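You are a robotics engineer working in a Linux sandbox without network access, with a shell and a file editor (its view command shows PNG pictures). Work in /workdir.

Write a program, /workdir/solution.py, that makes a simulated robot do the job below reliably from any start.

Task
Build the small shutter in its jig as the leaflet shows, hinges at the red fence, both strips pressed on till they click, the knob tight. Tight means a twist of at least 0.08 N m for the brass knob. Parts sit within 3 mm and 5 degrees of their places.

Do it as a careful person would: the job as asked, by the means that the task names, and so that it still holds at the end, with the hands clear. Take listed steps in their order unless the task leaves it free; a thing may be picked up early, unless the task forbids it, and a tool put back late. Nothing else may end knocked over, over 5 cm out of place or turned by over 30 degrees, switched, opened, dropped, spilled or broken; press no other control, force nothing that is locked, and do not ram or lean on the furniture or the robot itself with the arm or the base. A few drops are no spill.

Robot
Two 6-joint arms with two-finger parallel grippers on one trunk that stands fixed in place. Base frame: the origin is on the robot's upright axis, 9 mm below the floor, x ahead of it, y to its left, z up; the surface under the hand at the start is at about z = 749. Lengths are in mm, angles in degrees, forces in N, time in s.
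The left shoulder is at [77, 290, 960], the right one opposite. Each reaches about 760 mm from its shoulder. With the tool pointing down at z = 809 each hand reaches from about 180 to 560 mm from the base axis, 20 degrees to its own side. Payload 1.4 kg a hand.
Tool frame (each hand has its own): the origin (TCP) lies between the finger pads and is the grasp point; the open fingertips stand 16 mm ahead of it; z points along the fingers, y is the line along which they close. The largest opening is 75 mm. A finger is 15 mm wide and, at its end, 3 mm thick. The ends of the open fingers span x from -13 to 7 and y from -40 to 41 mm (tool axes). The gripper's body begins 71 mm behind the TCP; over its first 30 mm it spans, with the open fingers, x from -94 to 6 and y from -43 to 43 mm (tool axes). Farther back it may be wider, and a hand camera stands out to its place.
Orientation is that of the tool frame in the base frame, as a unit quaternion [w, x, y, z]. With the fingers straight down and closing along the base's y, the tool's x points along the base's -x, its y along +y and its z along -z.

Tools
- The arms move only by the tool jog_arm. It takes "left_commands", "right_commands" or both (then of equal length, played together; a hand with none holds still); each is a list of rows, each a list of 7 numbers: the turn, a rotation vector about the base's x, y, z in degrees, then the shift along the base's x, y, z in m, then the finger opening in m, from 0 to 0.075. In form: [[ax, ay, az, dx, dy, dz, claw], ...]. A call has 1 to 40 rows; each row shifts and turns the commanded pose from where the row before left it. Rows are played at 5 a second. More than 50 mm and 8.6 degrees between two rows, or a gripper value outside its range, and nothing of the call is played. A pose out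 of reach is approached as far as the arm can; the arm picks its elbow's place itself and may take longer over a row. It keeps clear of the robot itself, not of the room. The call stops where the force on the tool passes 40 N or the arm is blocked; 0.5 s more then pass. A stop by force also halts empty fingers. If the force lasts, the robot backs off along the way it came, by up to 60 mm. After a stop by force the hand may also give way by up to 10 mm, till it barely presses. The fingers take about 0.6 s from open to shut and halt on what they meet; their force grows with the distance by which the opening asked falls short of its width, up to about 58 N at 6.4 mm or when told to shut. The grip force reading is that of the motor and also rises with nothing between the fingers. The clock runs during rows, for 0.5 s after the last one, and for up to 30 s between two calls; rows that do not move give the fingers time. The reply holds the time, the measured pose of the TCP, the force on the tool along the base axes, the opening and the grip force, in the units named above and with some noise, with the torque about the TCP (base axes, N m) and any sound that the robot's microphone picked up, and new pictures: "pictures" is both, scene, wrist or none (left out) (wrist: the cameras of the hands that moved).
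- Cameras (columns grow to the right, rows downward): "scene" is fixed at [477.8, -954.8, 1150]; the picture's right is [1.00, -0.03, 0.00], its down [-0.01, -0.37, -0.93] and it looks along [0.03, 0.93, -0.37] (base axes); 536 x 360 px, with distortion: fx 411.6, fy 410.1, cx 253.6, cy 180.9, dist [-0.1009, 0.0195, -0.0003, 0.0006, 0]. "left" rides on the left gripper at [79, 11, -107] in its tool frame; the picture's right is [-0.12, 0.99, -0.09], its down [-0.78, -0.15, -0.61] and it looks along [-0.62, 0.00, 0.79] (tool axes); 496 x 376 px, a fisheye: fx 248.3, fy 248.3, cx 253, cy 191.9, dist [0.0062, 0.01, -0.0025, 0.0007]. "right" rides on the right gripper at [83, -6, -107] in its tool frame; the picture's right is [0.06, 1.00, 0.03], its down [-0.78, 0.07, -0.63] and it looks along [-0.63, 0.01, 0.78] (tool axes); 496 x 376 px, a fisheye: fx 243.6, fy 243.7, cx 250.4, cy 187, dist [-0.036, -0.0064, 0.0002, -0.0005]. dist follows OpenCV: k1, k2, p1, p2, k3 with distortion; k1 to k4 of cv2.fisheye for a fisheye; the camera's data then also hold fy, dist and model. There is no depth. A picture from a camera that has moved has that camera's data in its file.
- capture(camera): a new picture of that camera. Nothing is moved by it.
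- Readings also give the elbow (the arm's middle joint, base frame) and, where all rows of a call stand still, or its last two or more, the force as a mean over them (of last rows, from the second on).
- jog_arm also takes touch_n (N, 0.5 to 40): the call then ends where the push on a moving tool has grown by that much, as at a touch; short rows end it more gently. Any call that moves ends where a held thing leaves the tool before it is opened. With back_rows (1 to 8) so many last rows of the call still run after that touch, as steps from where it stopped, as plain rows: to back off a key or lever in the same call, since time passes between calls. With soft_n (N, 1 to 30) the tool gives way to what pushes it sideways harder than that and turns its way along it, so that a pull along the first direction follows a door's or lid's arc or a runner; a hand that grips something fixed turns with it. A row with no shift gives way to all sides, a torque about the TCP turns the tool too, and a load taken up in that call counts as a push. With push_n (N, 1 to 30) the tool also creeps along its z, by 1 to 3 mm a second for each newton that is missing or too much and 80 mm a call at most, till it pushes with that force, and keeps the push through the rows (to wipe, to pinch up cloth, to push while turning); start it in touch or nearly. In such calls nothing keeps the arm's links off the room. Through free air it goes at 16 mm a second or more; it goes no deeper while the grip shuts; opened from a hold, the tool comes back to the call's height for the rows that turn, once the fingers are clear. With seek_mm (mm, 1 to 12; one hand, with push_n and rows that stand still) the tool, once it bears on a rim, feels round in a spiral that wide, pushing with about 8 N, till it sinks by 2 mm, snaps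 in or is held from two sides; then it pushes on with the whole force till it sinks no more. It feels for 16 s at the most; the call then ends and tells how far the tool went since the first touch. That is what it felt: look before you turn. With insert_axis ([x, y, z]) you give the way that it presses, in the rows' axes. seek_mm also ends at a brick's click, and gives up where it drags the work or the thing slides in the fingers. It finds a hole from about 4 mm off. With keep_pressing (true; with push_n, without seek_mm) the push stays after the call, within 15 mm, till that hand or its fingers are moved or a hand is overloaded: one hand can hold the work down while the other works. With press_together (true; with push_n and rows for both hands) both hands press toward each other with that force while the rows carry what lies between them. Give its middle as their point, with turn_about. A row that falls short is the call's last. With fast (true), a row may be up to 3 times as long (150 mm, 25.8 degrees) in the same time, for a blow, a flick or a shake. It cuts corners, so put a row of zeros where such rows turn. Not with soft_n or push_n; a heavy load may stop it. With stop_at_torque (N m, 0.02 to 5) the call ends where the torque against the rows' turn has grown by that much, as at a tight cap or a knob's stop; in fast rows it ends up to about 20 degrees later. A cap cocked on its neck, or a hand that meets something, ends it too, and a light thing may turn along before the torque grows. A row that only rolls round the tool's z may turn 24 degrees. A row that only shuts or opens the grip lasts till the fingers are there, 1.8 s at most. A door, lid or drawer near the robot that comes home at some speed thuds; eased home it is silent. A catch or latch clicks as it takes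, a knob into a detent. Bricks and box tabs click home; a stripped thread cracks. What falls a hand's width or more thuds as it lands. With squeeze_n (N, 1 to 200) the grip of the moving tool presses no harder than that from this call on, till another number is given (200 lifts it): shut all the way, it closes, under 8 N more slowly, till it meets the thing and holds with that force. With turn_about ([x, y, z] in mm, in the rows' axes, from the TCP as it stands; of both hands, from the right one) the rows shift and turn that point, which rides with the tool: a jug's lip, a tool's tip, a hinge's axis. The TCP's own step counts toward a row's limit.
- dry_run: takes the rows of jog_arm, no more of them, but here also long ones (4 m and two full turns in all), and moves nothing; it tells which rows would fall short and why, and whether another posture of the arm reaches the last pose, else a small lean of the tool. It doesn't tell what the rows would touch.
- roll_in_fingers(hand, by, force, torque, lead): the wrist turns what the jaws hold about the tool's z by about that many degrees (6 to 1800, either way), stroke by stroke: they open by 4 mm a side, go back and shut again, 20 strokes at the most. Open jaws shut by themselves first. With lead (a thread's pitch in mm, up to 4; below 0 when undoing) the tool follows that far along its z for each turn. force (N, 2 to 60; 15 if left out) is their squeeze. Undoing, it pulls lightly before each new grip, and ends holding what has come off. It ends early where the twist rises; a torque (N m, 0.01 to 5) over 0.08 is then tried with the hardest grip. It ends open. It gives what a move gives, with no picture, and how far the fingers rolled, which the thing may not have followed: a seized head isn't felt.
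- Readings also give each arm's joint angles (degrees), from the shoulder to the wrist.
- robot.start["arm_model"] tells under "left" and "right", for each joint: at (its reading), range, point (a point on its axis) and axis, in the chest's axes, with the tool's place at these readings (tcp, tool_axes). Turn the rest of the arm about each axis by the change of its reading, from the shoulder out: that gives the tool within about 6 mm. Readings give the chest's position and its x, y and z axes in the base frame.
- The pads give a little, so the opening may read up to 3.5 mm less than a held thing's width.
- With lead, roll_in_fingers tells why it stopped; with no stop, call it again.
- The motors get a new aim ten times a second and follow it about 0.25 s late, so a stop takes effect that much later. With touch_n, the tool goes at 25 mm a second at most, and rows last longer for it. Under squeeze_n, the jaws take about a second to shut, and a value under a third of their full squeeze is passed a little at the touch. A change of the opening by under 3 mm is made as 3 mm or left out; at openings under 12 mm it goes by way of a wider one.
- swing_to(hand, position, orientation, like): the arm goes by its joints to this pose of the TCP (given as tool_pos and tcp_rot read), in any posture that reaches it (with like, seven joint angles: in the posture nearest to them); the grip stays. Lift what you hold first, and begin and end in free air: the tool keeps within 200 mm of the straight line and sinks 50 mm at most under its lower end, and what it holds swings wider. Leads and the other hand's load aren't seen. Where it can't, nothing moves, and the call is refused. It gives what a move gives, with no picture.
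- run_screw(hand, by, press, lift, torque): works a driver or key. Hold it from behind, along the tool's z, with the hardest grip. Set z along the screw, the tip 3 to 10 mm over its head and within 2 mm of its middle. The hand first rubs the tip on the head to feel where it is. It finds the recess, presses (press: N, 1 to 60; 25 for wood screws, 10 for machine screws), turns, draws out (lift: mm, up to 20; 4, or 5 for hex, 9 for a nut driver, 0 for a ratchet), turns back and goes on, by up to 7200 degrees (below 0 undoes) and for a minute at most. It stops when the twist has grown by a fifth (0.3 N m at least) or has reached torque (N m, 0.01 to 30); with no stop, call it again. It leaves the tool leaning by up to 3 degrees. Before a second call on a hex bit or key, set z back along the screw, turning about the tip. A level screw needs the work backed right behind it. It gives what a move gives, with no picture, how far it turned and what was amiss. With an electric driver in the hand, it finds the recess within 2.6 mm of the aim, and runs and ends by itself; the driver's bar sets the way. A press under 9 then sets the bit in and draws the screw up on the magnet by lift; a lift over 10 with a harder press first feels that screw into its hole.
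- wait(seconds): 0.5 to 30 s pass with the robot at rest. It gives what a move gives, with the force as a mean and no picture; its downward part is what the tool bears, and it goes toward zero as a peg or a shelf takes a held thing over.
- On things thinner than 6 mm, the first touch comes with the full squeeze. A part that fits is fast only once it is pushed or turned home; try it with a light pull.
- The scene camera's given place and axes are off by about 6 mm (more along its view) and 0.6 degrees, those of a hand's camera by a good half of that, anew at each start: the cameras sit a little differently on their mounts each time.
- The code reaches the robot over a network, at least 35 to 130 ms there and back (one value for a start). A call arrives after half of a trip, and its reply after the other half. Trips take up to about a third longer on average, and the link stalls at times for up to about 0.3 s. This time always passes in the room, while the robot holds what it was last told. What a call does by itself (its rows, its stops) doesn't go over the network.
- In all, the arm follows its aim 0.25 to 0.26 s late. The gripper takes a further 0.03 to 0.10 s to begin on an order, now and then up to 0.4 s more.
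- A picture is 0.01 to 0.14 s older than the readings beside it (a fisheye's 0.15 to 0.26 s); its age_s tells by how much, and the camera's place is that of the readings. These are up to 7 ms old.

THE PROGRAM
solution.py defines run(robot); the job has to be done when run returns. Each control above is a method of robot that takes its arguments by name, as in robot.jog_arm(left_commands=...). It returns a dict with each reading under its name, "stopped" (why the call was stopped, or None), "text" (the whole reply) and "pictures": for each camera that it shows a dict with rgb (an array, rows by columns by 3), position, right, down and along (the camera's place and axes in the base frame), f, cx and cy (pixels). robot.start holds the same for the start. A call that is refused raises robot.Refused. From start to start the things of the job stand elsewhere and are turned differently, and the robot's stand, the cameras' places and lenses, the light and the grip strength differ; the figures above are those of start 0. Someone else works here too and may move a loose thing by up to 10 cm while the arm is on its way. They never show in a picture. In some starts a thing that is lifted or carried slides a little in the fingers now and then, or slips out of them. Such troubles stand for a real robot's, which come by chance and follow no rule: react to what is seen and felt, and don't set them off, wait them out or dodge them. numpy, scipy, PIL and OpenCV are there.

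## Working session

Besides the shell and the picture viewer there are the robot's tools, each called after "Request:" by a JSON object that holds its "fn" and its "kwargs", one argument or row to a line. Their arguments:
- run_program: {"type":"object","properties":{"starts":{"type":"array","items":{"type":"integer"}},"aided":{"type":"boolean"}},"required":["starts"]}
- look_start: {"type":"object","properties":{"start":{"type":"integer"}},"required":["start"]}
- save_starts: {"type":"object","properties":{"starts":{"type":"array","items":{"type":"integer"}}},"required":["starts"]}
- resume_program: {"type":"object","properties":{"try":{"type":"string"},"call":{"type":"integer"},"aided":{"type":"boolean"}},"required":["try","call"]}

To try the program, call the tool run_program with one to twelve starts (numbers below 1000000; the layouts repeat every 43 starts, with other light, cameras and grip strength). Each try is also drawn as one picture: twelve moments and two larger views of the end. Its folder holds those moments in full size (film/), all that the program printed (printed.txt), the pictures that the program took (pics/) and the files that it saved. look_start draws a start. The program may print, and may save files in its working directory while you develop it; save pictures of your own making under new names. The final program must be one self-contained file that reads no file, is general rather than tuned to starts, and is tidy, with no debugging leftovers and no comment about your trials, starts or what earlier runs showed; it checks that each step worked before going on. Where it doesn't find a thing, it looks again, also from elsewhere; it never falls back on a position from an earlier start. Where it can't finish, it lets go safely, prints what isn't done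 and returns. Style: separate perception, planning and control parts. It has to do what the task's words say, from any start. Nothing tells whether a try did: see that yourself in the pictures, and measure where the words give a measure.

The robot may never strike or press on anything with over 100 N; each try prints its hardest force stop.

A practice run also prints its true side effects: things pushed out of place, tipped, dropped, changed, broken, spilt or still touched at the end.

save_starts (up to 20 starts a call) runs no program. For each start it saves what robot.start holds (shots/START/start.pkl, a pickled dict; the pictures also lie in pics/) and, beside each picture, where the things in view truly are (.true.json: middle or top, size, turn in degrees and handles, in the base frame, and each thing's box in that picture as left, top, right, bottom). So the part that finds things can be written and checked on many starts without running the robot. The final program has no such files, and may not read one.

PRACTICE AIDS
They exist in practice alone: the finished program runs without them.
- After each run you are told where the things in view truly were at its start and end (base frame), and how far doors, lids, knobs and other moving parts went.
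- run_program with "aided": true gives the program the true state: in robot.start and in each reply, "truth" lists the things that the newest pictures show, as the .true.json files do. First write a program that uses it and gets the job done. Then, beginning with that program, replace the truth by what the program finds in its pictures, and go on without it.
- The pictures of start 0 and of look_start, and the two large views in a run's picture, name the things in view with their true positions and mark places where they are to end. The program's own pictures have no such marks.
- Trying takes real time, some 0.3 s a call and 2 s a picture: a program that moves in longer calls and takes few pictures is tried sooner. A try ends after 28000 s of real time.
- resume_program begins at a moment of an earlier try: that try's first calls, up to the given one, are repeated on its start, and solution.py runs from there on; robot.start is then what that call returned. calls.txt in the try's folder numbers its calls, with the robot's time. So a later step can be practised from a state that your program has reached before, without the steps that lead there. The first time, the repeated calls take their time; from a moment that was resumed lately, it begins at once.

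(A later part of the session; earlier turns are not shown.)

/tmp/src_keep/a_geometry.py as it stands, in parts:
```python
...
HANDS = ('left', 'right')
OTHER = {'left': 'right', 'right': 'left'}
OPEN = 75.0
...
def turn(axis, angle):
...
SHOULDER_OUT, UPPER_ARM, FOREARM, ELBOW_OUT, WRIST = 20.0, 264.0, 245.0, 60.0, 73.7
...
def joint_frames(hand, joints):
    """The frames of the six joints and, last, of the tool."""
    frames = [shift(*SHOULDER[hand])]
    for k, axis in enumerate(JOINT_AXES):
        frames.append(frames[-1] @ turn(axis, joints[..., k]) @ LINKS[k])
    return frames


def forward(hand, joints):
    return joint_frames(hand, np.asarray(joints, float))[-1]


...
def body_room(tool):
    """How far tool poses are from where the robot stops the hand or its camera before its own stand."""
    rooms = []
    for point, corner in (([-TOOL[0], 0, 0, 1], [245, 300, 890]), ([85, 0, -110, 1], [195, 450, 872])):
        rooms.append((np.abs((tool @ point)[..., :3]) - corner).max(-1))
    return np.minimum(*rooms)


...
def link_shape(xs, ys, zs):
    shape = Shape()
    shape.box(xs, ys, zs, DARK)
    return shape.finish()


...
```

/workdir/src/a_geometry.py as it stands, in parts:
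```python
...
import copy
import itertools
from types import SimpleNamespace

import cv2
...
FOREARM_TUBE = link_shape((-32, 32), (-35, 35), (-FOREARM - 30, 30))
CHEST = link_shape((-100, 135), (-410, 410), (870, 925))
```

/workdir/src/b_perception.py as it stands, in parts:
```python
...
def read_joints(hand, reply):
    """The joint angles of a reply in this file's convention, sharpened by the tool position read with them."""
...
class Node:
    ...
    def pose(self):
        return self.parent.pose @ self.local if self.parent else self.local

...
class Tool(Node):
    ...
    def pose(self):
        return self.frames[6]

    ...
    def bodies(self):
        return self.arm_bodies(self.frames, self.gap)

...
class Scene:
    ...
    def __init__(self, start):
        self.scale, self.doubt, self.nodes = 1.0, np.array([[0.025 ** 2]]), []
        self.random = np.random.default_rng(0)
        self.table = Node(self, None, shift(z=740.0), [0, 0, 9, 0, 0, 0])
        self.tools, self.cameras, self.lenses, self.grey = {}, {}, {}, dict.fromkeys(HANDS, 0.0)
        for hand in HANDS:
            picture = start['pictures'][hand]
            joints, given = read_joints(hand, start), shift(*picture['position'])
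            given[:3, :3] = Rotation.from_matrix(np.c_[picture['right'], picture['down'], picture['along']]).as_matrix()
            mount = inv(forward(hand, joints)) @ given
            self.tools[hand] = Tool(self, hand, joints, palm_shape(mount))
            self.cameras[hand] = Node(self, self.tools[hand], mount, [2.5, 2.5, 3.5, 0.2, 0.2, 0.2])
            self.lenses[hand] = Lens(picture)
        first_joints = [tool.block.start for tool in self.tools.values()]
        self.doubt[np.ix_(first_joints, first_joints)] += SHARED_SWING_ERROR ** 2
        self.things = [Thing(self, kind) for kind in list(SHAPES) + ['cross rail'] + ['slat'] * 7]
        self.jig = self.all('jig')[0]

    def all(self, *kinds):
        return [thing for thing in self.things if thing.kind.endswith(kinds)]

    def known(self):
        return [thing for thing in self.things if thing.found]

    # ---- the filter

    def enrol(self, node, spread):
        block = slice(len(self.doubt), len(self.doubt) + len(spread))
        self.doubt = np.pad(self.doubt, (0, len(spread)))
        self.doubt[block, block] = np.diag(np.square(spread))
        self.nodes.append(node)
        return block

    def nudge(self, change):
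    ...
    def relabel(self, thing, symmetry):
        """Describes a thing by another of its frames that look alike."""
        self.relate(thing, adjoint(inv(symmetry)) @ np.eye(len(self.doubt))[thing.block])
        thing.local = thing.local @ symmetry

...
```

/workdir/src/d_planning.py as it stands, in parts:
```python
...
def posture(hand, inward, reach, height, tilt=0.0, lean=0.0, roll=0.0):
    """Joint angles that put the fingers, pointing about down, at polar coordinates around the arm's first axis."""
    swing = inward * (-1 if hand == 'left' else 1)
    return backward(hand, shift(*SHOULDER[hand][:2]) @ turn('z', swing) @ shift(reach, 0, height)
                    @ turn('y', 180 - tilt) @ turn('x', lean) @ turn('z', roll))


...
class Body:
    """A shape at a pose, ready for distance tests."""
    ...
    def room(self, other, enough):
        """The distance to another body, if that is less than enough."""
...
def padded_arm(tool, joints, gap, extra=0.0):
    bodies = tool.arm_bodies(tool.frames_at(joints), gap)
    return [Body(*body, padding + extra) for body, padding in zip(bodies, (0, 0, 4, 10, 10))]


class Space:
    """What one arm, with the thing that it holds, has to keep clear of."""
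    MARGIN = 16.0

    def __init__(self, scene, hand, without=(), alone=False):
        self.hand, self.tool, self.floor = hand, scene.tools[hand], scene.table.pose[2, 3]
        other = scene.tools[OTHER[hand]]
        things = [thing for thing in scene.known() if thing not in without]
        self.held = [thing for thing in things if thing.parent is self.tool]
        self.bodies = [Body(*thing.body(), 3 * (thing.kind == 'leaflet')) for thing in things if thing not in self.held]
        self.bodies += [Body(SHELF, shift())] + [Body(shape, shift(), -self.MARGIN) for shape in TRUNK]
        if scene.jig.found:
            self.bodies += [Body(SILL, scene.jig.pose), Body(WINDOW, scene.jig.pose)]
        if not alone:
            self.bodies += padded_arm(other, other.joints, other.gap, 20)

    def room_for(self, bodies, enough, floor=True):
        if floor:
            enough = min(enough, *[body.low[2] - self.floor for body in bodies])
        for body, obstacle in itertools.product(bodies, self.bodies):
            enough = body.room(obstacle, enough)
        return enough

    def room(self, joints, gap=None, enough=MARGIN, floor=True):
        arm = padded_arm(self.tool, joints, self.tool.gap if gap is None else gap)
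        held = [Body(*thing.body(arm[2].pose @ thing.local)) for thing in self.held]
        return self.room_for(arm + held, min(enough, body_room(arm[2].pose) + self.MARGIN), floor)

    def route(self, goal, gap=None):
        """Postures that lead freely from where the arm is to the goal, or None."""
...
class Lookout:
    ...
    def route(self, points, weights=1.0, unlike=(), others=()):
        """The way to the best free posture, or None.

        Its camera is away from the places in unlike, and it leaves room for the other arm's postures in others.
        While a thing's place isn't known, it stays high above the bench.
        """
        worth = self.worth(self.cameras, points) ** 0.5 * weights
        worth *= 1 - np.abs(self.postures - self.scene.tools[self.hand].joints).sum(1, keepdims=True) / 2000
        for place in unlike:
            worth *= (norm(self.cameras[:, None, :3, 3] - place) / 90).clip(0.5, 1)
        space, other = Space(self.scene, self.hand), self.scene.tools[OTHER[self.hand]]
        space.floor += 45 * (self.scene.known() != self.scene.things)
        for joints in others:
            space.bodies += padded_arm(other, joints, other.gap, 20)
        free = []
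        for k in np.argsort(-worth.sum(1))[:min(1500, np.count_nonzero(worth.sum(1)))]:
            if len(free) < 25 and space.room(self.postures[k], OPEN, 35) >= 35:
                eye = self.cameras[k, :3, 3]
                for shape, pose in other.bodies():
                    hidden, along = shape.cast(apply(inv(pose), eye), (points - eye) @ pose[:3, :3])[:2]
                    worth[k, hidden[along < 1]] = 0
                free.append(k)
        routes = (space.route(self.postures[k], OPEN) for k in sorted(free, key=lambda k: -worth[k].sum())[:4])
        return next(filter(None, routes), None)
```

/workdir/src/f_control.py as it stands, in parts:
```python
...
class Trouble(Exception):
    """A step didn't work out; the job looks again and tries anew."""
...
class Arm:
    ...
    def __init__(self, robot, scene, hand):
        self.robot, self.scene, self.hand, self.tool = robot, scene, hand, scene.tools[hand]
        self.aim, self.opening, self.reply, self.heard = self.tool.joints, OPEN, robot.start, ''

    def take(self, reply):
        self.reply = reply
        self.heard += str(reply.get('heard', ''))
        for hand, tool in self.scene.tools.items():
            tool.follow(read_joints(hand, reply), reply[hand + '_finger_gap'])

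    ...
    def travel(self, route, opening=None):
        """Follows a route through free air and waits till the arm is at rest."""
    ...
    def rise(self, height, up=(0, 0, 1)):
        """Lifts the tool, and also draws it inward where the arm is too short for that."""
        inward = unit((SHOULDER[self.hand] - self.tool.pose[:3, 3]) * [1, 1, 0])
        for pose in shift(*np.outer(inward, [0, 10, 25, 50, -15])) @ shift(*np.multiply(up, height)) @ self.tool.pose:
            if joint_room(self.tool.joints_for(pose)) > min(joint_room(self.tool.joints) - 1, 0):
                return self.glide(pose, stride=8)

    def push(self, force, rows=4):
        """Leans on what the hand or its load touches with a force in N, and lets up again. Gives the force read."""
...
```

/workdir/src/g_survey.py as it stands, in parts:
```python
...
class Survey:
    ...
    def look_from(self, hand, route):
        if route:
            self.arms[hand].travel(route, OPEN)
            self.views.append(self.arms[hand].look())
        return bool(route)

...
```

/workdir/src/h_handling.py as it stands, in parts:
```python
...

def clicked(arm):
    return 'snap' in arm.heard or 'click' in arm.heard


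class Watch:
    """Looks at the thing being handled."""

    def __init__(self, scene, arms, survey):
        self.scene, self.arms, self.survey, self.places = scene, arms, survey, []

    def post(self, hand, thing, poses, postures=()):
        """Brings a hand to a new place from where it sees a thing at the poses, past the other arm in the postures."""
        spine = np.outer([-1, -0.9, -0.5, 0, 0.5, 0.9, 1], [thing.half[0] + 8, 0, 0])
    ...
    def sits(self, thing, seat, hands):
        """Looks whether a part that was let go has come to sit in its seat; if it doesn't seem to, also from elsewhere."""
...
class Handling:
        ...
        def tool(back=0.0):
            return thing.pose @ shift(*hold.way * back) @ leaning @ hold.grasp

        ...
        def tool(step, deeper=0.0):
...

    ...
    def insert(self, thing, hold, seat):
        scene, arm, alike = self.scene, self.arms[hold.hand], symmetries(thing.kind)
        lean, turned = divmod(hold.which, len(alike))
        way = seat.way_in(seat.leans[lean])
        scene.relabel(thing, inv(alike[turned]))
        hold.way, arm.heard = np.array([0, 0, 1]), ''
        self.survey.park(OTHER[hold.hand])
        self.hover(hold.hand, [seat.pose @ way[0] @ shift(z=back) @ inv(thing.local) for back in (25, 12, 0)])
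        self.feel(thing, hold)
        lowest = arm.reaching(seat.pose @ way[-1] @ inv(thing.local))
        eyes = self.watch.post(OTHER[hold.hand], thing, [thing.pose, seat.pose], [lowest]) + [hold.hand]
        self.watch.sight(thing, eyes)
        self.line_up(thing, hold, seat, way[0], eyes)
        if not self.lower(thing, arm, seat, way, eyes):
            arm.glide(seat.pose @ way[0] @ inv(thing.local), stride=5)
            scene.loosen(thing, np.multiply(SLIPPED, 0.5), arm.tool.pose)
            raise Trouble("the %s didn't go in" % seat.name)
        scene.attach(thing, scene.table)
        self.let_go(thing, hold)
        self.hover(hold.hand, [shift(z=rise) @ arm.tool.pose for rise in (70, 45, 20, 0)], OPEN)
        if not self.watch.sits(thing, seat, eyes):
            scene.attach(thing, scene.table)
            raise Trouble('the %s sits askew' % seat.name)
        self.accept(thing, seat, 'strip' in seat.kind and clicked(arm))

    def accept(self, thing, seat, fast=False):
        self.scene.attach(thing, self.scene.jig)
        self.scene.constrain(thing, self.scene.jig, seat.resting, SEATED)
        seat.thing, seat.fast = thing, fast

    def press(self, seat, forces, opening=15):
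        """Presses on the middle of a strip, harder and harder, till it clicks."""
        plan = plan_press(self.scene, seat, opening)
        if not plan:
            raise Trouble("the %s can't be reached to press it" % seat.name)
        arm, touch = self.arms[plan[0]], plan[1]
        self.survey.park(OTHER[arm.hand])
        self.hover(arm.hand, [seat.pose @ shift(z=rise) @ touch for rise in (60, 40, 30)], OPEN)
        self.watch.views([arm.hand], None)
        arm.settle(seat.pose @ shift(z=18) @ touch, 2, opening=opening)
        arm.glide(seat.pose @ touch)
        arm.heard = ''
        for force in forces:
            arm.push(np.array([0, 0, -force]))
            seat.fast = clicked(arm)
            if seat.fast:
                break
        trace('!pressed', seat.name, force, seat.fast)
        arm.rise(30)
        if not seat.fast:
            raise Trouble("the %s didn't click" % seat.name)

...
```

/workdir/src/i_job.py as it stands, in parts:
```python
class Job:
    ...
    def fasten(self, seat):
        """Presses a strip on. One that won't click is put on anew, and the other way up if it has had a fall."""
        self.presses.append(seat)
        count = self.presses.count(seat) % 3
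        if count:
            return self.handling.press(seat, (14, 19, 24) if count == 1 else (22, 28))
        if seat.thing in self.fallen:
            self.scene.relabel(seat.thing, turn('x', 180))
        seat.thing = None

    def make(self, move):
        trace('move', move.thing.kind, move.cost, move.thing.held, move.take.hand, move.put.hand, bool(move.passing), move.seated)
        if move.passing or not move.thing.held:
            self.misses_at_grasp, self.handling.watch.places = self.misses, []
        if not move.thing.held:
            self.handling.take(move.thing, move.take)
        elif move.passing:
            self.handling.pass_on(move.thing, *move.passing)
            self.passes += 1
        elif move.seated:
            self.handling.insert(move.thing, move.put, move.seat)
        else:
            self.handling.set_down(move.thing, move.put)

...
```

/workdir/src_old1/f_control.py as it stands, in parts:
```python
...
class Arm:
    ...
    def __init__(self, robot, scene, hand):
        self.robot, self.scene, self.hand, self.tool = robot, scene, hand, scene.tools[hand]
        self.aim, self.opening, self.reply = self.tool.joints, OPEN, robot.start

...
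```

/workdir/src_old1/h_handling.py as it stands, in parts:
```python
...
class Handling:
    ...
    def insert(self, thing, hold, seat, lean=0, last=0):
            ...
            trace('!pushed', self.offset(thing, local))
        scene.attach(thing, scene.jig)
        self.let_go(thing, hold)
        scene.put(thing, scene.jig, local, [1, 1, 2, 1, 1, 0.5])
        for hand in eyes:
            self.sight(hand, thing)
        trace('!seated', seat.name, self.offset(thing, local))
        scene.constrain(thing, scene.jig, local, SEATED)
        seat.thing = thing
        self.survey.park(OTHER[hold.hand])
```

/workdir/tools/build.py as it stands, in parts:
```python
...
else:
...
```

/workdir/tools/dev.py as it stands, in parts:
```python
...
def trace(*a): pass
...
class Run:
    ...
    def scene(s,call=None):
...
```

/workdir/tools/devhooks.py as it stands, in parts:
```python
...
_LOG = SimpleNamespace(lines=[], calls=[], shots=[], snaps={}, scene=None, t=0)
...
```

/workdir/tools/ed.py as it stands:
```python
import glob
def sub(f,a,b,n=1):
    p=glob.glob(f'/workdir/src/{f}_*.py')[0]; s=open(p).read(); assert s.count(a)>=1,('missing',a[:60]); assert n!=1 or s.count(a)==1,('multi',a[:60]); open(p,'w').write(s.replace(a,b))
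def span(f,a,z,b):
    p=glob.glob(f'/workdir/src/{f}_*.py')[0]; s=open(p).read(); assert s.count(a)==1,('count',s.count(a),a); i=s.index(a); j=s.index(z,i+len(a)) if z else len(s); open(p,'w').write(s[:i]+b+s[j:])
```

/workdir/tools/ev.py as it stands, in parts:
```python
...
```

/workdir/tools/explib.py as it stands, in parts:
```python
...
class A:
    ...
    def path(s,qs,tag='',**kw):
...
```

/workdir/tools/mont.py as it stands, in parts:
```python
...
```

```bash
cd /workdir && ls runs/043_start1113 runs/043_start1113/* | head -70; cat runs/043_start1113/printed.txt | tail -20 | cut -c1-200; sed -n 30,70p runs/043_start1113/calls.txt | cut -c1-160; cat tools/devhooks.py | head -70
```

```text
runs/043_start1113/printed.txt
runs/043_start1113/solution.py

runs/043_start1113:
pics
printed.txt
solution.py

runs/043_start1113/pics:
000_left.json
000_left.png
000_right.json
000_right.png
000_scene.json
000_scene.png
002_left.json
002_left.png
004_right.json
004_right.png
007_left.json
007_left.png
009_right.json
009_right.png
012_left.json
012_left.png
014_right.json
014_right.png
017_left.json
017_left.png
019_right.json
019_right.png
022_left.json
022_left.png
024_left.json
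024_left.png
027_right.json
027_right.png
029_left.json
029_left.png
032_right.json
032_right.png
034_left.json
034_left.png
038_right.json
038_right.png
041_right.json
041_right.png
051_right.json
051_right.png
054_right.json
054_right.png
056_right.json
056_right.png
059_right.json
059_right.png
062_right.json
062_right.png
064_right.json
064_right.png
066_right.json
066_right.png
Giving up: too many tries at one step.


# ---- dev only
import pickle as _pk, time as _time, traceback as _tb
np.set_printoptions(precision=2, suppress=True, linewidth=200)
_LOG = SimpleNamespace(lines=[], calls=[], shots=[], snaps={}, scene=None, t=0)
def _fmt(x):
    if isinstance(x, (float, np.floating)): return '%.2f' % x
    return str(x)
def trace(*a):
    s = '%d|%.0f ' % (len(_LOG.calls), _LOG.t) + ' '.join(map(_fmt, a))
    _LOG.lines.append(s)
    if str(a[0]).startswith('!!') or a[0] == '!crash': print(s)
def snap(sc):
    ix = {id(n): k for k, n in enumerate(sc.nodes)}
    nodes = []
    for n in sc.nodes:
        d = {k: v for k, v in vars(n).items() if k not in ('scene', 'parent', 'shape', 'cache', 'block', 'seat', 'palm')}
        d['parent'] = ix.get(id(n.parent)); nodes.append(d)
    return dict(scale=sc.scale, doubt=sc.doubt.astype(np.float32), nodes=nodes, leaflet=sc.all('leaflet')[0].shape.half[0], grey=dict(sc.grey))
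class _Rec:
    def __init__(s, robot): s._r = robot; s.start = robot.start; s.Refused = robot.Refused
    def __getattr__(s, name):
        def call(**kw):
            if _LOG.calls and (_LOG.calls[-1][0] == 'capture' or name == 'capture'): _LOG.snaps[len(_LOG.calls)] = snap(_LOG.scene)
            r = getattr(s._r, name)(**kw)
            _LOG.t = r.get('time_s', _LOG.t)
            _LOG.calls.append((name, kw, {k: v for k, v in r.items() if k != 'pictures'}))
            odd = {k: v for k, v in r.items() if not k.startswith(('left_', 'right_', 'chest', 'time_s', 'text', 'pictures', 'truth', 'stops so')) and v and 'allow a turn' not in k}
            if odd: trace('!reply', name, odd)
            if name == 'capture' and _LOG.scene is not None:
                _LOG.shots.append((len(_LOG.calls), kw['camera'], _LOG.snaps.get(len(_LOG.calls) - 1) or snap(_LOG.scene)))
            return r
        return call
_scene_init = Scene.__init__
def _init(self, start):
    _scene_init(self, start); _LOG.scene = self; _LOG.start = start
Scene.__init__ = _init
_run = run
def run(robot):
    t0 = _time.process_time()
    try:
        _run(_Rec(robot))
    except Exception:
        trace('!crash', ' '.join(_tb.format_exc().strip().split('\n')[-1:])[:200]); open('crash.txt','w').write(_tb.format_exc())
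    finally:
        print('calls', len(_LOG.calls), 'pics', len(_LOG.shots), 'cpu %.0f' % (_time.process_time() - t0))
        open('trace.txt', 'w').write('\n'.join(_LOG.lines) + '\n')
        _pk.dump(dict(start=_LOG.start, calls=_LOG.calls, shots=_LOG.shots, snaps=_LOG.snaps, end=snap(_LOG.scene)), open('log.pkl', 'wb'))

def revive(robot, name, call=None):
    d = _pk.load(open('/workdir/runs/%s/log.pkl' % name, 'rb')); sc = Scene(d['start'])
    d = d['end'] if call is None else d['snaps'][call] if 'snaps' in d else [x for x in d['shots'] if x[0] > call][0][2]
    sc.scale = d['scale']; sc.doubt = _grow(sc,d['doubt'].astype(float)); sc.grey = d['grey']
    for n, f in zip(sc.nodes, d['nodes']):
        vars(n).update(f); n.parent = None if f['parent'] is None else sc.nodes[f['parent']]
        if isinstance(n,Tool): n.local=np.pad(n.local,(0,21-len(n.local)))
    sc.all('leaflet')[0].shape = leaflet_shape(d['leaflet'])
    arms = {hand: Arm(robot, sc, hand) for hand in HANDS}
    arms['left'].take(robot.start)
    for a in arms.values(): a.aim = a.tool.joints; a.opening = 0 if any(t.parent is a.tool for t in sc.things) else a.tool.gap
    keep, sc.calibrate_mount = sc.calibrate_mount, lambda v: None
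    robot.start = dict(robot.start, pictures=_pk.load(open('/workdir/runs/%s/log.pkl' % name, 'rb'))['start']['pictures'])
    survey = Survey(sc, arms, robot.start); survey.views = []; sc.calibrate_mount = keep
    return sc, arms, survey

def _grow(sc,P):
    if len(P)<len(sc.doubt):
        for t in sc.tools.values(): P=np.insert(np.insert(P,[t.block.stop-3]*3,0,0),[t.block.stop-3]*3,0,1)
    return Psed: can't read runs/043_start1113/calls.txt: No such file or directory
```

```bash
cd /workdir && cat > /tmp/e.py <<'E'
import sys; sys.path.insert(0,'tools')
from ed import *
sub('a',"import itertools\n","import itertools\nimport re\n")
sub('a',"CHEST = link_shape","UPPER_TUBE = link_shape((-35, 35), (-40, 40), (80 - UPPER_ARM, 35))\nCHEST = link_shape")
sub('b',"        self.random = np.random.default_rng(0)\n        self.table","        self.random, self.clicked = np.random.default_rng(0), False\n        self.table")
sub('b',"    # ---- the filter\n",'''    def hear(self, sounds):
        """Notes whether a part has clicked home and not come off again."""
        for sound in re.findall('snap|click|pop', str(sounds)):
            self.clicked = sound != 'pop'

    # ---- the filter
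''')
sub('f',"self.aim, self.opening, self.reply, self.heard = self.tool.joints, OPEN, robot.start, ''","self.aim, self.opening, self.reply = self.tool.joints, OPEN, robot.start")
sub('f',"        self.heard += str(reply.get('heard', ''))\n","        self.scene.hear(reply.get('heard'))\n")
span('h',"def clicked(arm):","class Watch","")
sub('h',"hold.way, arm.heard = np.array([0, 0, 1]), ''","hold.way, scene.clicked = np.array([0, 0, 1]), False")
sub('h',"        if not self.watch.sits(thing, seat, eyes):","        if not ('strip' in seat.kind and scene.clicked or self.watch.sits(thing, seat, eyes)):")
sub('h',"self.accept(thing, seat, 'strip' in seat.kind and clicked(arm))","self.accept(thing, seat)")
sub('h',"def accept(self, thing, seat, fast=False):","def accept(self, thing, seat):")
sub('h',"        seat.thing, seat.fast = thing, fast\n","        seat.thing = thing\n")
span('h',"        arm.heard = ''\n        for force in forces:","            raise Trouble(\"the %s didn't click\"","""        for force in forces:
            if not self.scene.clicked:
                arm.push(np.array([0, 0, -force]))
                trace('!pressed', seat.name, force, self.scene.clicked)
        arm.rise(30)
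        if not self.scene.clicked:
""")
span('i',"        self.presses.append(seat)\n","    def make",'''        self.presses.append(seat)
        count = self.presses.count(seat) % 3
        if self.scene.clicked:
            seat.fast, self.scene.clicked = True, False
        elif count:
            self.handling.press(seat, (14, 19, 24) if count == 1 else (22, 28))
        else:
            self.scene.relabel(seat.thing, turn('x', 180 * (seat.thing in self.fallen)))
            seat.thing = None

''')
sub('d','''class Space:
    """What''','''def upper_arm(tool, joints):
    return Body(UPPER_TUBE, joint_frames(tool.hand, joints)[2], -15)


class Space:
    """What''')
sub('d',"        other = scene.tools[OTHER[hand]]\n        things =","        self.other, self.other_arm = scene.tools[OTHER[hand]], []\n        things =")
sub('d',"""            self.bodies += padded_arm(other, other.joints, other.gap, 20)
""",'''            self.leave_room(self.other.joints)

    def leave_room(self, joints):
        """Keeps clear of the other arm in a posture."""
        arm = padded_arm(self.other, joints, self.other.gap, 20)
        self.other_arm += arm
        self.bodies += arm + [upper_arm(self.other, joints)]
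''')
sub('d',"""        return self.room_for(arm + held, min(enough, body_room(arm[2].pose) + self.MARGIN), floor)
""","""        upper = upper_arm(self.tool, joints)
        enough = min(enough, body_room(arm[2].pose) + self.MARGIN, *[upper.room(body, enough) for body in self.other_arm])
        return self.room_for(arm + held, enough, floor)
""")
sub('d',"""        space, other = Space(self.scene, self.hand), self.scene.tools[OTHER[self.hand]]
""","""        space = Space(self.scene, self.hand)
""")
sub('d',"            space.bodies += padded_arm(other, joints, other.gap, 20)\n","            space.leave_room(joints)\n")
sub('d',"for shape, pose in other.bodies():","for shape, pose in space.other.bodies():")
sub('h',"""            self.arms[hand].travel(route, OPEN)
            self.places.append(self.scene.cameras[hand].pose[:3, 3])
""","""            self.places.append((forward(hand, route[-1]) @ self.scene.cameras[hand].local)[:3, 3])
            self.arms[hand].travel(route, OPEN)
""")
E
python3 /tmp/e.py; cat > /tmp/t1.py <<'E'
exec(open('tools/dev.py').read())
# upper arm room over all logged replies
import collections
for d in sorted(glob.glob('runs/04[23]*/log.pkl')):
    R=Run(d.split('/')[1]); sc=R.scene(); m=[]; last=None
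    for c,(n,kw,r) in enumerate(R.calls):
        if 'time_s' not in r: continue
        J={h:read_joints(h,r) for h in HANDS}
        v=np.r_[J['left'],J['right']]
        if last is not None and np.abs(v-last).max()<5: continue
        last=v
        A={h:padded_arm(sc.tools[h],J[h],r[h+'_finger_gap'],20) for h in HANDS}
        m.append((min(upper_arm(sc.tools[h],J[h]).room(b,100) for h in HANDS for b in A[OTHER[h]]),c+1))
    m.sort(); print(d[5:-8],[(round(a),c) for a,c in m[:6]],flush=True)
E
timeout 500 python3 /tmp/t1.py
```

```text
042_start1038 [(100, 1), (100, 3), (100, 5), (100, 7), (100, 9), (100, 11)]
042_start1039 [(9, 202), (11, 235), (20, 237), (22, 242), (24, 207), (26, 248)]
042_start1041 [(-2, 288), (6, 277), (15, 280), (16, 287), (35, 276), (39, 291)]
042_start1042 [(90, 215), (96, 289), (100, 264), (100, 1), (100, 3), (100, 5)]
042_start1045 [(56, 154), (74, 37), (90, 148), (91, 168), (100, 1), (100, 3)]
042_start1051 [(19, 237), (25, 221), (29, 224), (30, 236), (37, 232), (82, 250)]
042_start1052 [(100, 1), (100, 3), (100, 5), (100, 7), (100, 9), (100, 11)]
042_start1053 [(100, 1), (100, 3), (100, 5), (100, 7), (100, 9), (100, 11)]
042_start1054 [(100, 1), (100, 3), (100, 5), (100, 7), (100, 9), (100, 11)]
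042_start1055 [(52, 360), (60, 356), (62, 376), (68, 358), (76, 372), (93, 226)]
042_start1072 [(45, 256), (45, 259), (46, 272), (47, 267), (100, 1), (100, 3)]
042_start1073 [(63, 191), (67, 198), (100, 1), (100, 3), (100, 5), (100, 7)]
043_start1075 [(51, 196), (58, 195), (60, 192), (64, 199), (100, 1), (100, 3)]
043_start1076 [(100, 1), (100, 3), (100, 5), (100, 7), (100, 9), (100, 11)]
043_start1077 [(78, 157), (100, 1), (100, 3), (100, 5), (100, 7), (100, 9)]
043_start1078 [(71, 225), (85, 201), (87, 204), (100, 1), (100, 3), (100, 5)]
043_start1079 [(-50, 242), (-49, 272), (-49, 275), (-49, 239), (-48, 278), (-48, 245)]
043_start1083 [(70, 296), (79, 309), (80, 256), (84, 299), (89, 258), (100, 1)]
043_start1086 [(100, 1), (100, 3), (100, 5), (100, 7), (100, 9), (100, 11)]
043_start1087 [(100, 1), (100, 3), (100, 5), (100, 7), (100, 9), (100, 11)]
043_start1099 [(77, 352), (78, 354), (83, 237), (95, 212), (100, 1), (100, 3)]
043_start1100 [(28, 161), (28, 151), (28, 145), (81, 785), (100, 1), (100, 3)]
043_start1102 [(100, 1), (100, 3), (100, 5), (100, 7), (100, 9), (100, 11)]
```

```bash
cd /workdir && rm -f view/o.png; python3 - <<'E'
import cv2,numpy as np
d='runs/043_start1113/pics/'
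N=['000_scene','022_left','027_right','032_right','038_right','041_right','051_right','054_right','056_right']
ims=[cv2.putText(cv2.resize(cv2.imread(d+n+'.png'),(496,376)),n,(5,20),0,.6,(0,255,255),2) for n in N]
cv2.imwrite('view/o.png',np.vstack([np.hstack(ims[i:i+3]) for i in (0,3,6)]))
E
```

```text
(no output)
```

View /workdir/view/o.png

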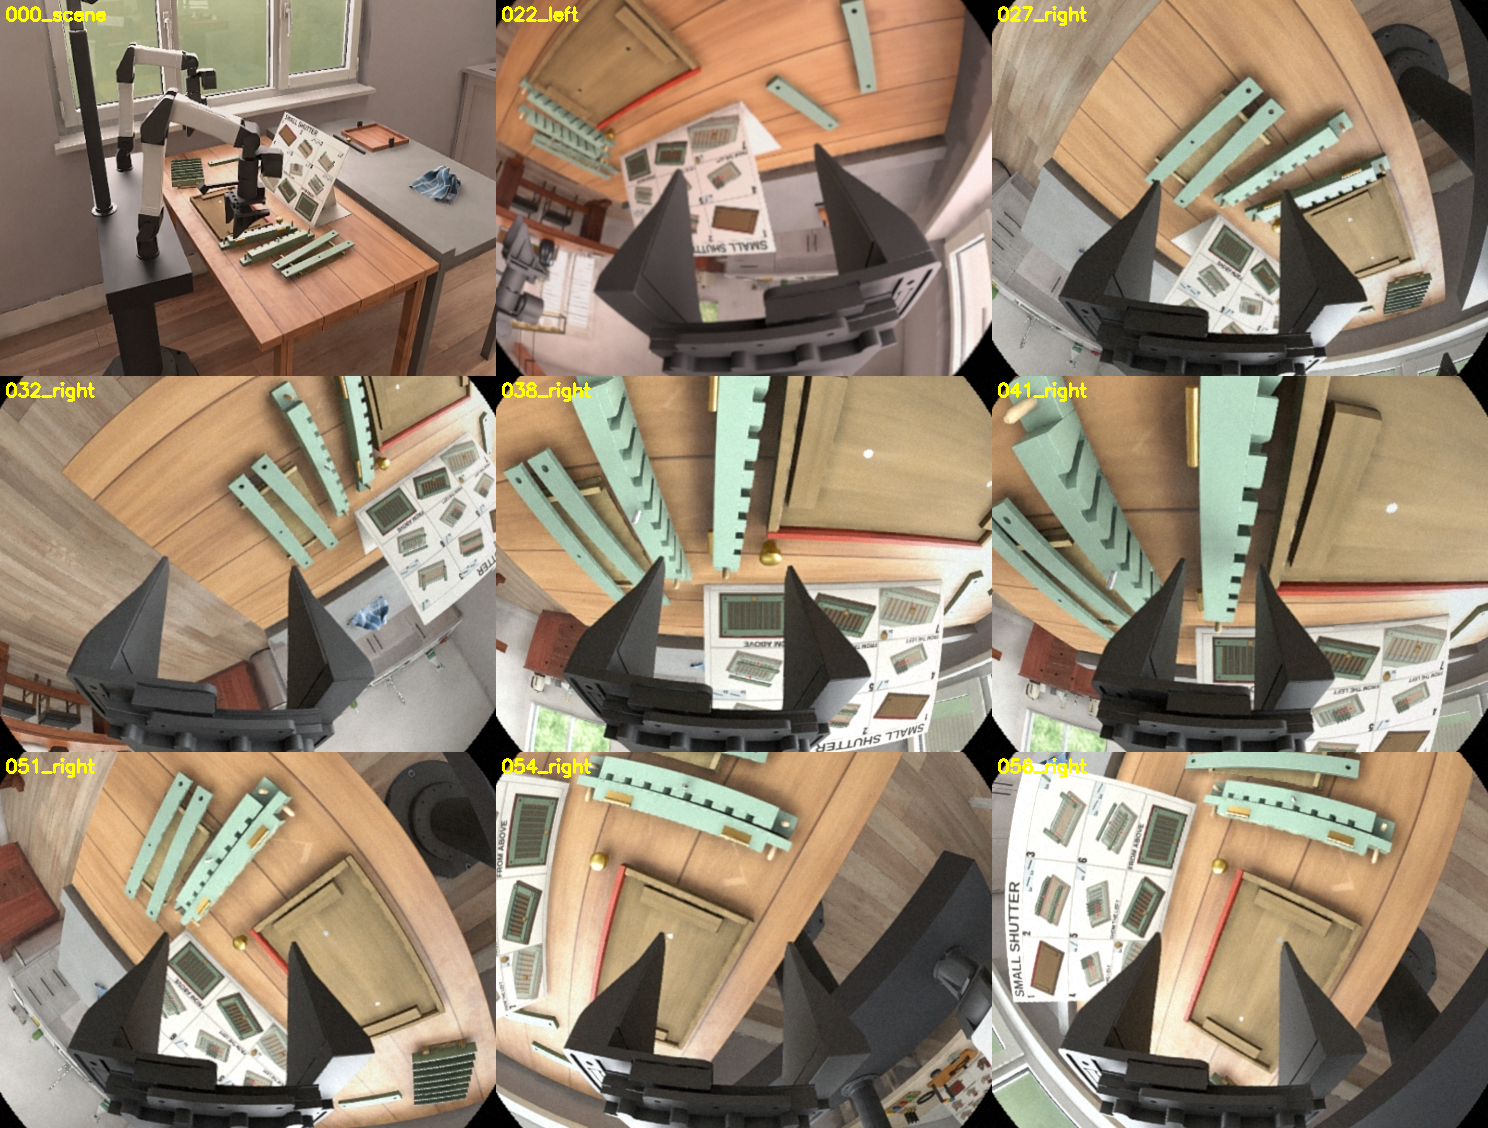

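```bash
cd /workdir && python3 - <<'E'
s=open('tools/devhooks.py').read()
s=s.replace("""    if str(a[0]).startswith('!!') or a[0] == '!crash': print(s)
""","""    if str(a[0]).startswith('!!') or a[0] == '!crash': print(s)
    if a[0] == '!trouble':
        _LOG.idle = (_LOG.idle[0] + 1 if _LOG.idle[1] == len(_LOG.calls) else 0, len(_LOG.calls))
        if _LOG.idle[0] >= 4: raise RuntimeError('idle troubles')
""").replace("scene=None, t=0)","scene=None, t=0, idle=(0, 0))")
open('tools/devhooks.py','w').write(s)
E
python3 tools/build.py
```

```text
2982 lines
```

Request:
{"fn": "run_program", "kwargs": {
  "starts": [1113],
  "aided": true
}}

```text
start 1113: the program ran to its end; ended at 1654 s after 760 calls; force stops 0; side effects: none; picture: runs/044_start1113/film.png
truly, at the start (base frame, mm): hinged stile middle [473.0, -184.0, 754.0], turned -179.0 degrees; studded stile middle [511.0, -267.0, 759.0], turned 11.0 degrees; cross rail middle [561.0, 457.0, 744.0], turned 94.0 degrees; cross rail middle [670.0, 337.0, 744.0], turned -61.0 degrees; louver slat middle [363.0, 492.0, 756.0], turned -101.0 degrees; louver slat middle [357.0, 463.0, 756.0], turned -101.0 degrees; louver slat middle [351.0, 434.0, 756.0], turned -101.0 degrees; louver slat middle [346.0, 405.0, 756.0], turned -101.0 degrees; louver slat middle [340.0, 376.0, 756.0], turned -101.0 degrees; louver slat middle [334.0, 346.0, 756.0], turned -101.0 degrees; louver slat middle [329.0, 317.0, 756.0], turned -101.0 degrees; louver slat middle [323.0, 288.0, 756.0], turned -101.0 degrees; two-hole strip middle [596.0, -324.0, 752.0], turned 17.0 degrees; three-hole strip middle [612.0, -383.0, 752.0], turned -168.0 degrees; brass knob middle [579.0, -127.0, 749.0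], turned -75.0 degrees; slat rack middle [343.0, 390.0, 745.0], turned -101.0 degrees
truly, at the end (base frame, mm): hinged stile middle [506.0, 23.0, 764.0], turned -84.0 degrees; studded stile middle [343.0, 7.0, 769.0], turned -84.0 degrees; cross rail middle [409.0, 151.0, 767.0], turned 96.0 degrees; cross rail middle [436.0, -121.0, 767.0], turned -84.0 degrees; louver slat middle [433.0, -81.0, 761.0], turned -84.0 degrees; louver slat middle [430.0, -53.0, 761.0], turned -84.0 degrees; louver slat middle [428.0, -26.0, 761.0], turned -84.0 degrees; louver slat middle [425.0, 2.0, 761.0], turned -84.0 degrees; louver slat middle [422.0, 29.0, 761.0], turned -84.0 degrees; louver slat middle [419.0, 57.0, 761.0], turned -84.0 degrees; louver slat middle [416.0, 84.0, 761.0], turned -84.0 degrees; louver slat middle [414.0, 112.0, 761.0], turned -84.0 degrees; two-hole strip middle [503.0, 23.0, 778.0], turned 96.0 degrees; three-hole strip middle [343.0, 7.0, 778.0], turned -84.0 degrees; brass knob middle [343.0, 7.0, 795.0], turned -157.0 degrees; slat rack middle [343.0, 392.0, 745.0], turned -101.0 degrees
The shutter is built.
calls 760 pics 212 cpu 94
```

```bash
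cd /workdir && python3 tools/ev.py 044_start1113 | head -30; awk -F'|' '$1>=33 && $1<=62' runs/044_start1113/trace.txt | cut -c1-170 | head -60
```

```text
== 044_start1113 90 SLIP; 90 gap 0.00 30.51; 90 studded stile LOST; 99 ?studded stile 4 [394 -337 754] [-0 -0 1]; 105 ?studded stile 7 [394 -337 754] [-0 -0 1]; 544 out of reach of the right arm; 751 tightened left 31 12 0.02 44 0.22
33|76 settle right 105.00 [ 0.59  0.12 -0.55] 0.09
34|76 fixed right 181/235
34|76 sight hinged stile [131. 123.  15.  12.] [-0.28  0.76 -0.02  0.01  0.01 -0.19]
34|76 sight hinged stile [131. 124.  15.  12.] [-0.29  0.87 -0.03  0.01  0.01 -0.21]
35|79 settle right 105.00 [0.02 1.44 0.63] 0.27
36|81 settle right 105.00 [ 0.62  0.24 -0.15] 0.10
37|84 down -0.23 [-0.05  0.19  0.26 -0.16 -0.12  0.06]
38|86 gripped 30.10 30.46 [ 0.02  0.45  0.1  -0.17 -0.08  0.13]
39|88 moves [np.float64(0.7)]
39|88 move hinged stile 0.68 True right right False True
43|97 fixed left 268/375
43|97 fixed right 100/157
43|97 sight hinged stile [217. 162. 103.  80.] [-0.34  0.01 -0.22  0.03  0.14  0.12]
43|97 sight hinged stile [215. 166. 103.  79.] [-0.37 -0.01 -0.26 -0.05  0.14  0.12]
44|100 settle right 52.00 [-0.77 -0.64 -2.81] -0.21
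46|100 fixed left 260/358
46|100 fixed right 83/135
46|100 sight hinged stile [205. 176.  94.  80.] [-0.01 -0.01 -0.04  0.05  0.02  0.01]
46|100 sight hinged stile [204. 176.  95.  83.] [ 0.   -0.01 -0.05  0.04  0.01  0.01]
46|100 lined 2.32 [ 0.41 -1.6  -2.84  0.4  -2.25 -2.09] [0.53 0.38 0.46 0.46 0.11 0.1 ]
47|103 settle right 51.00 [-4.   -1.95 -3.45] 0.19
48|105 settle right 51.00 [-0.69 -1.65 -4.51] -0.26
49|108 settle right 51.00 [-0.17 -1.61 -4.8 ] 0.09
50|111 settle right 51.00 [-1.2  -1.8  -4.21] -0.15
52|111 fixed left 251/358
52|111 fixed right 81/134
52|111 sight hinged stile [201. 170.  94.  75.] [-0.09  0.02 -0.03  0.07  0.09 -0.01]
52|111 sight hinged stile [201. 170.  96.  74.] [-0.21  0.03 -0.1   0.1   0.12 -0.01]
52|111 lined 2.20 [ 1.03 -1.24 -4.3   1.03 -1.78 -3.85] [0.48 0.34 0.44 0.4  0.11 0.09]
53|113 settle right 51.00 [2.26 0.62 1.9 ] 0.04
54|116 settle right 51.00 [-0.36  0.03 -1.41] -0.04
56|116 fixed left 266/366
56|116 fixed right 86/136
56|116 sight hinged stile [199. 170.  93.  85.] [-0.03 -0.01 -0.04  0.06 -0.01  0.01]
56|116 sight hinged stile [201. 169.  94.  87.] [-0.06 -0.01 -0.11  0.04 -0.02  0.02]
56|116 lined 1.16 [-0.48 -1.02 -1.4  -0.48 -0.95 -1.77] [0.46 0.34 0.42 0.36 0.1  0.08]
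57|119 inserted [-0.08  0.83  2.19 -0.08  0.85  1.96]
58|121 inserted [-1.91 -0.05  0.32 -1.92 -0.04 -0.72]
60|121 fixed left 277/382
60|121 fixed right 84/131
60|121 sight hinged stile [198. 167.  73.  63.] [ 0.07  0.01  0.08  0.1  -0.16 -0.02]
60|121 sight hinged stile [198. 167.  73.  63.] [ 0.26  0.02  0.26  0.15 -0.25 -0.03]
60|121 in hinged stile right [-1.1 -0.  -0.3 -1.1 -0.3 -0.2]
60|121 inserted [-1.07 -0.05 -0.27 -1.07 -0.33 -0.23]
```

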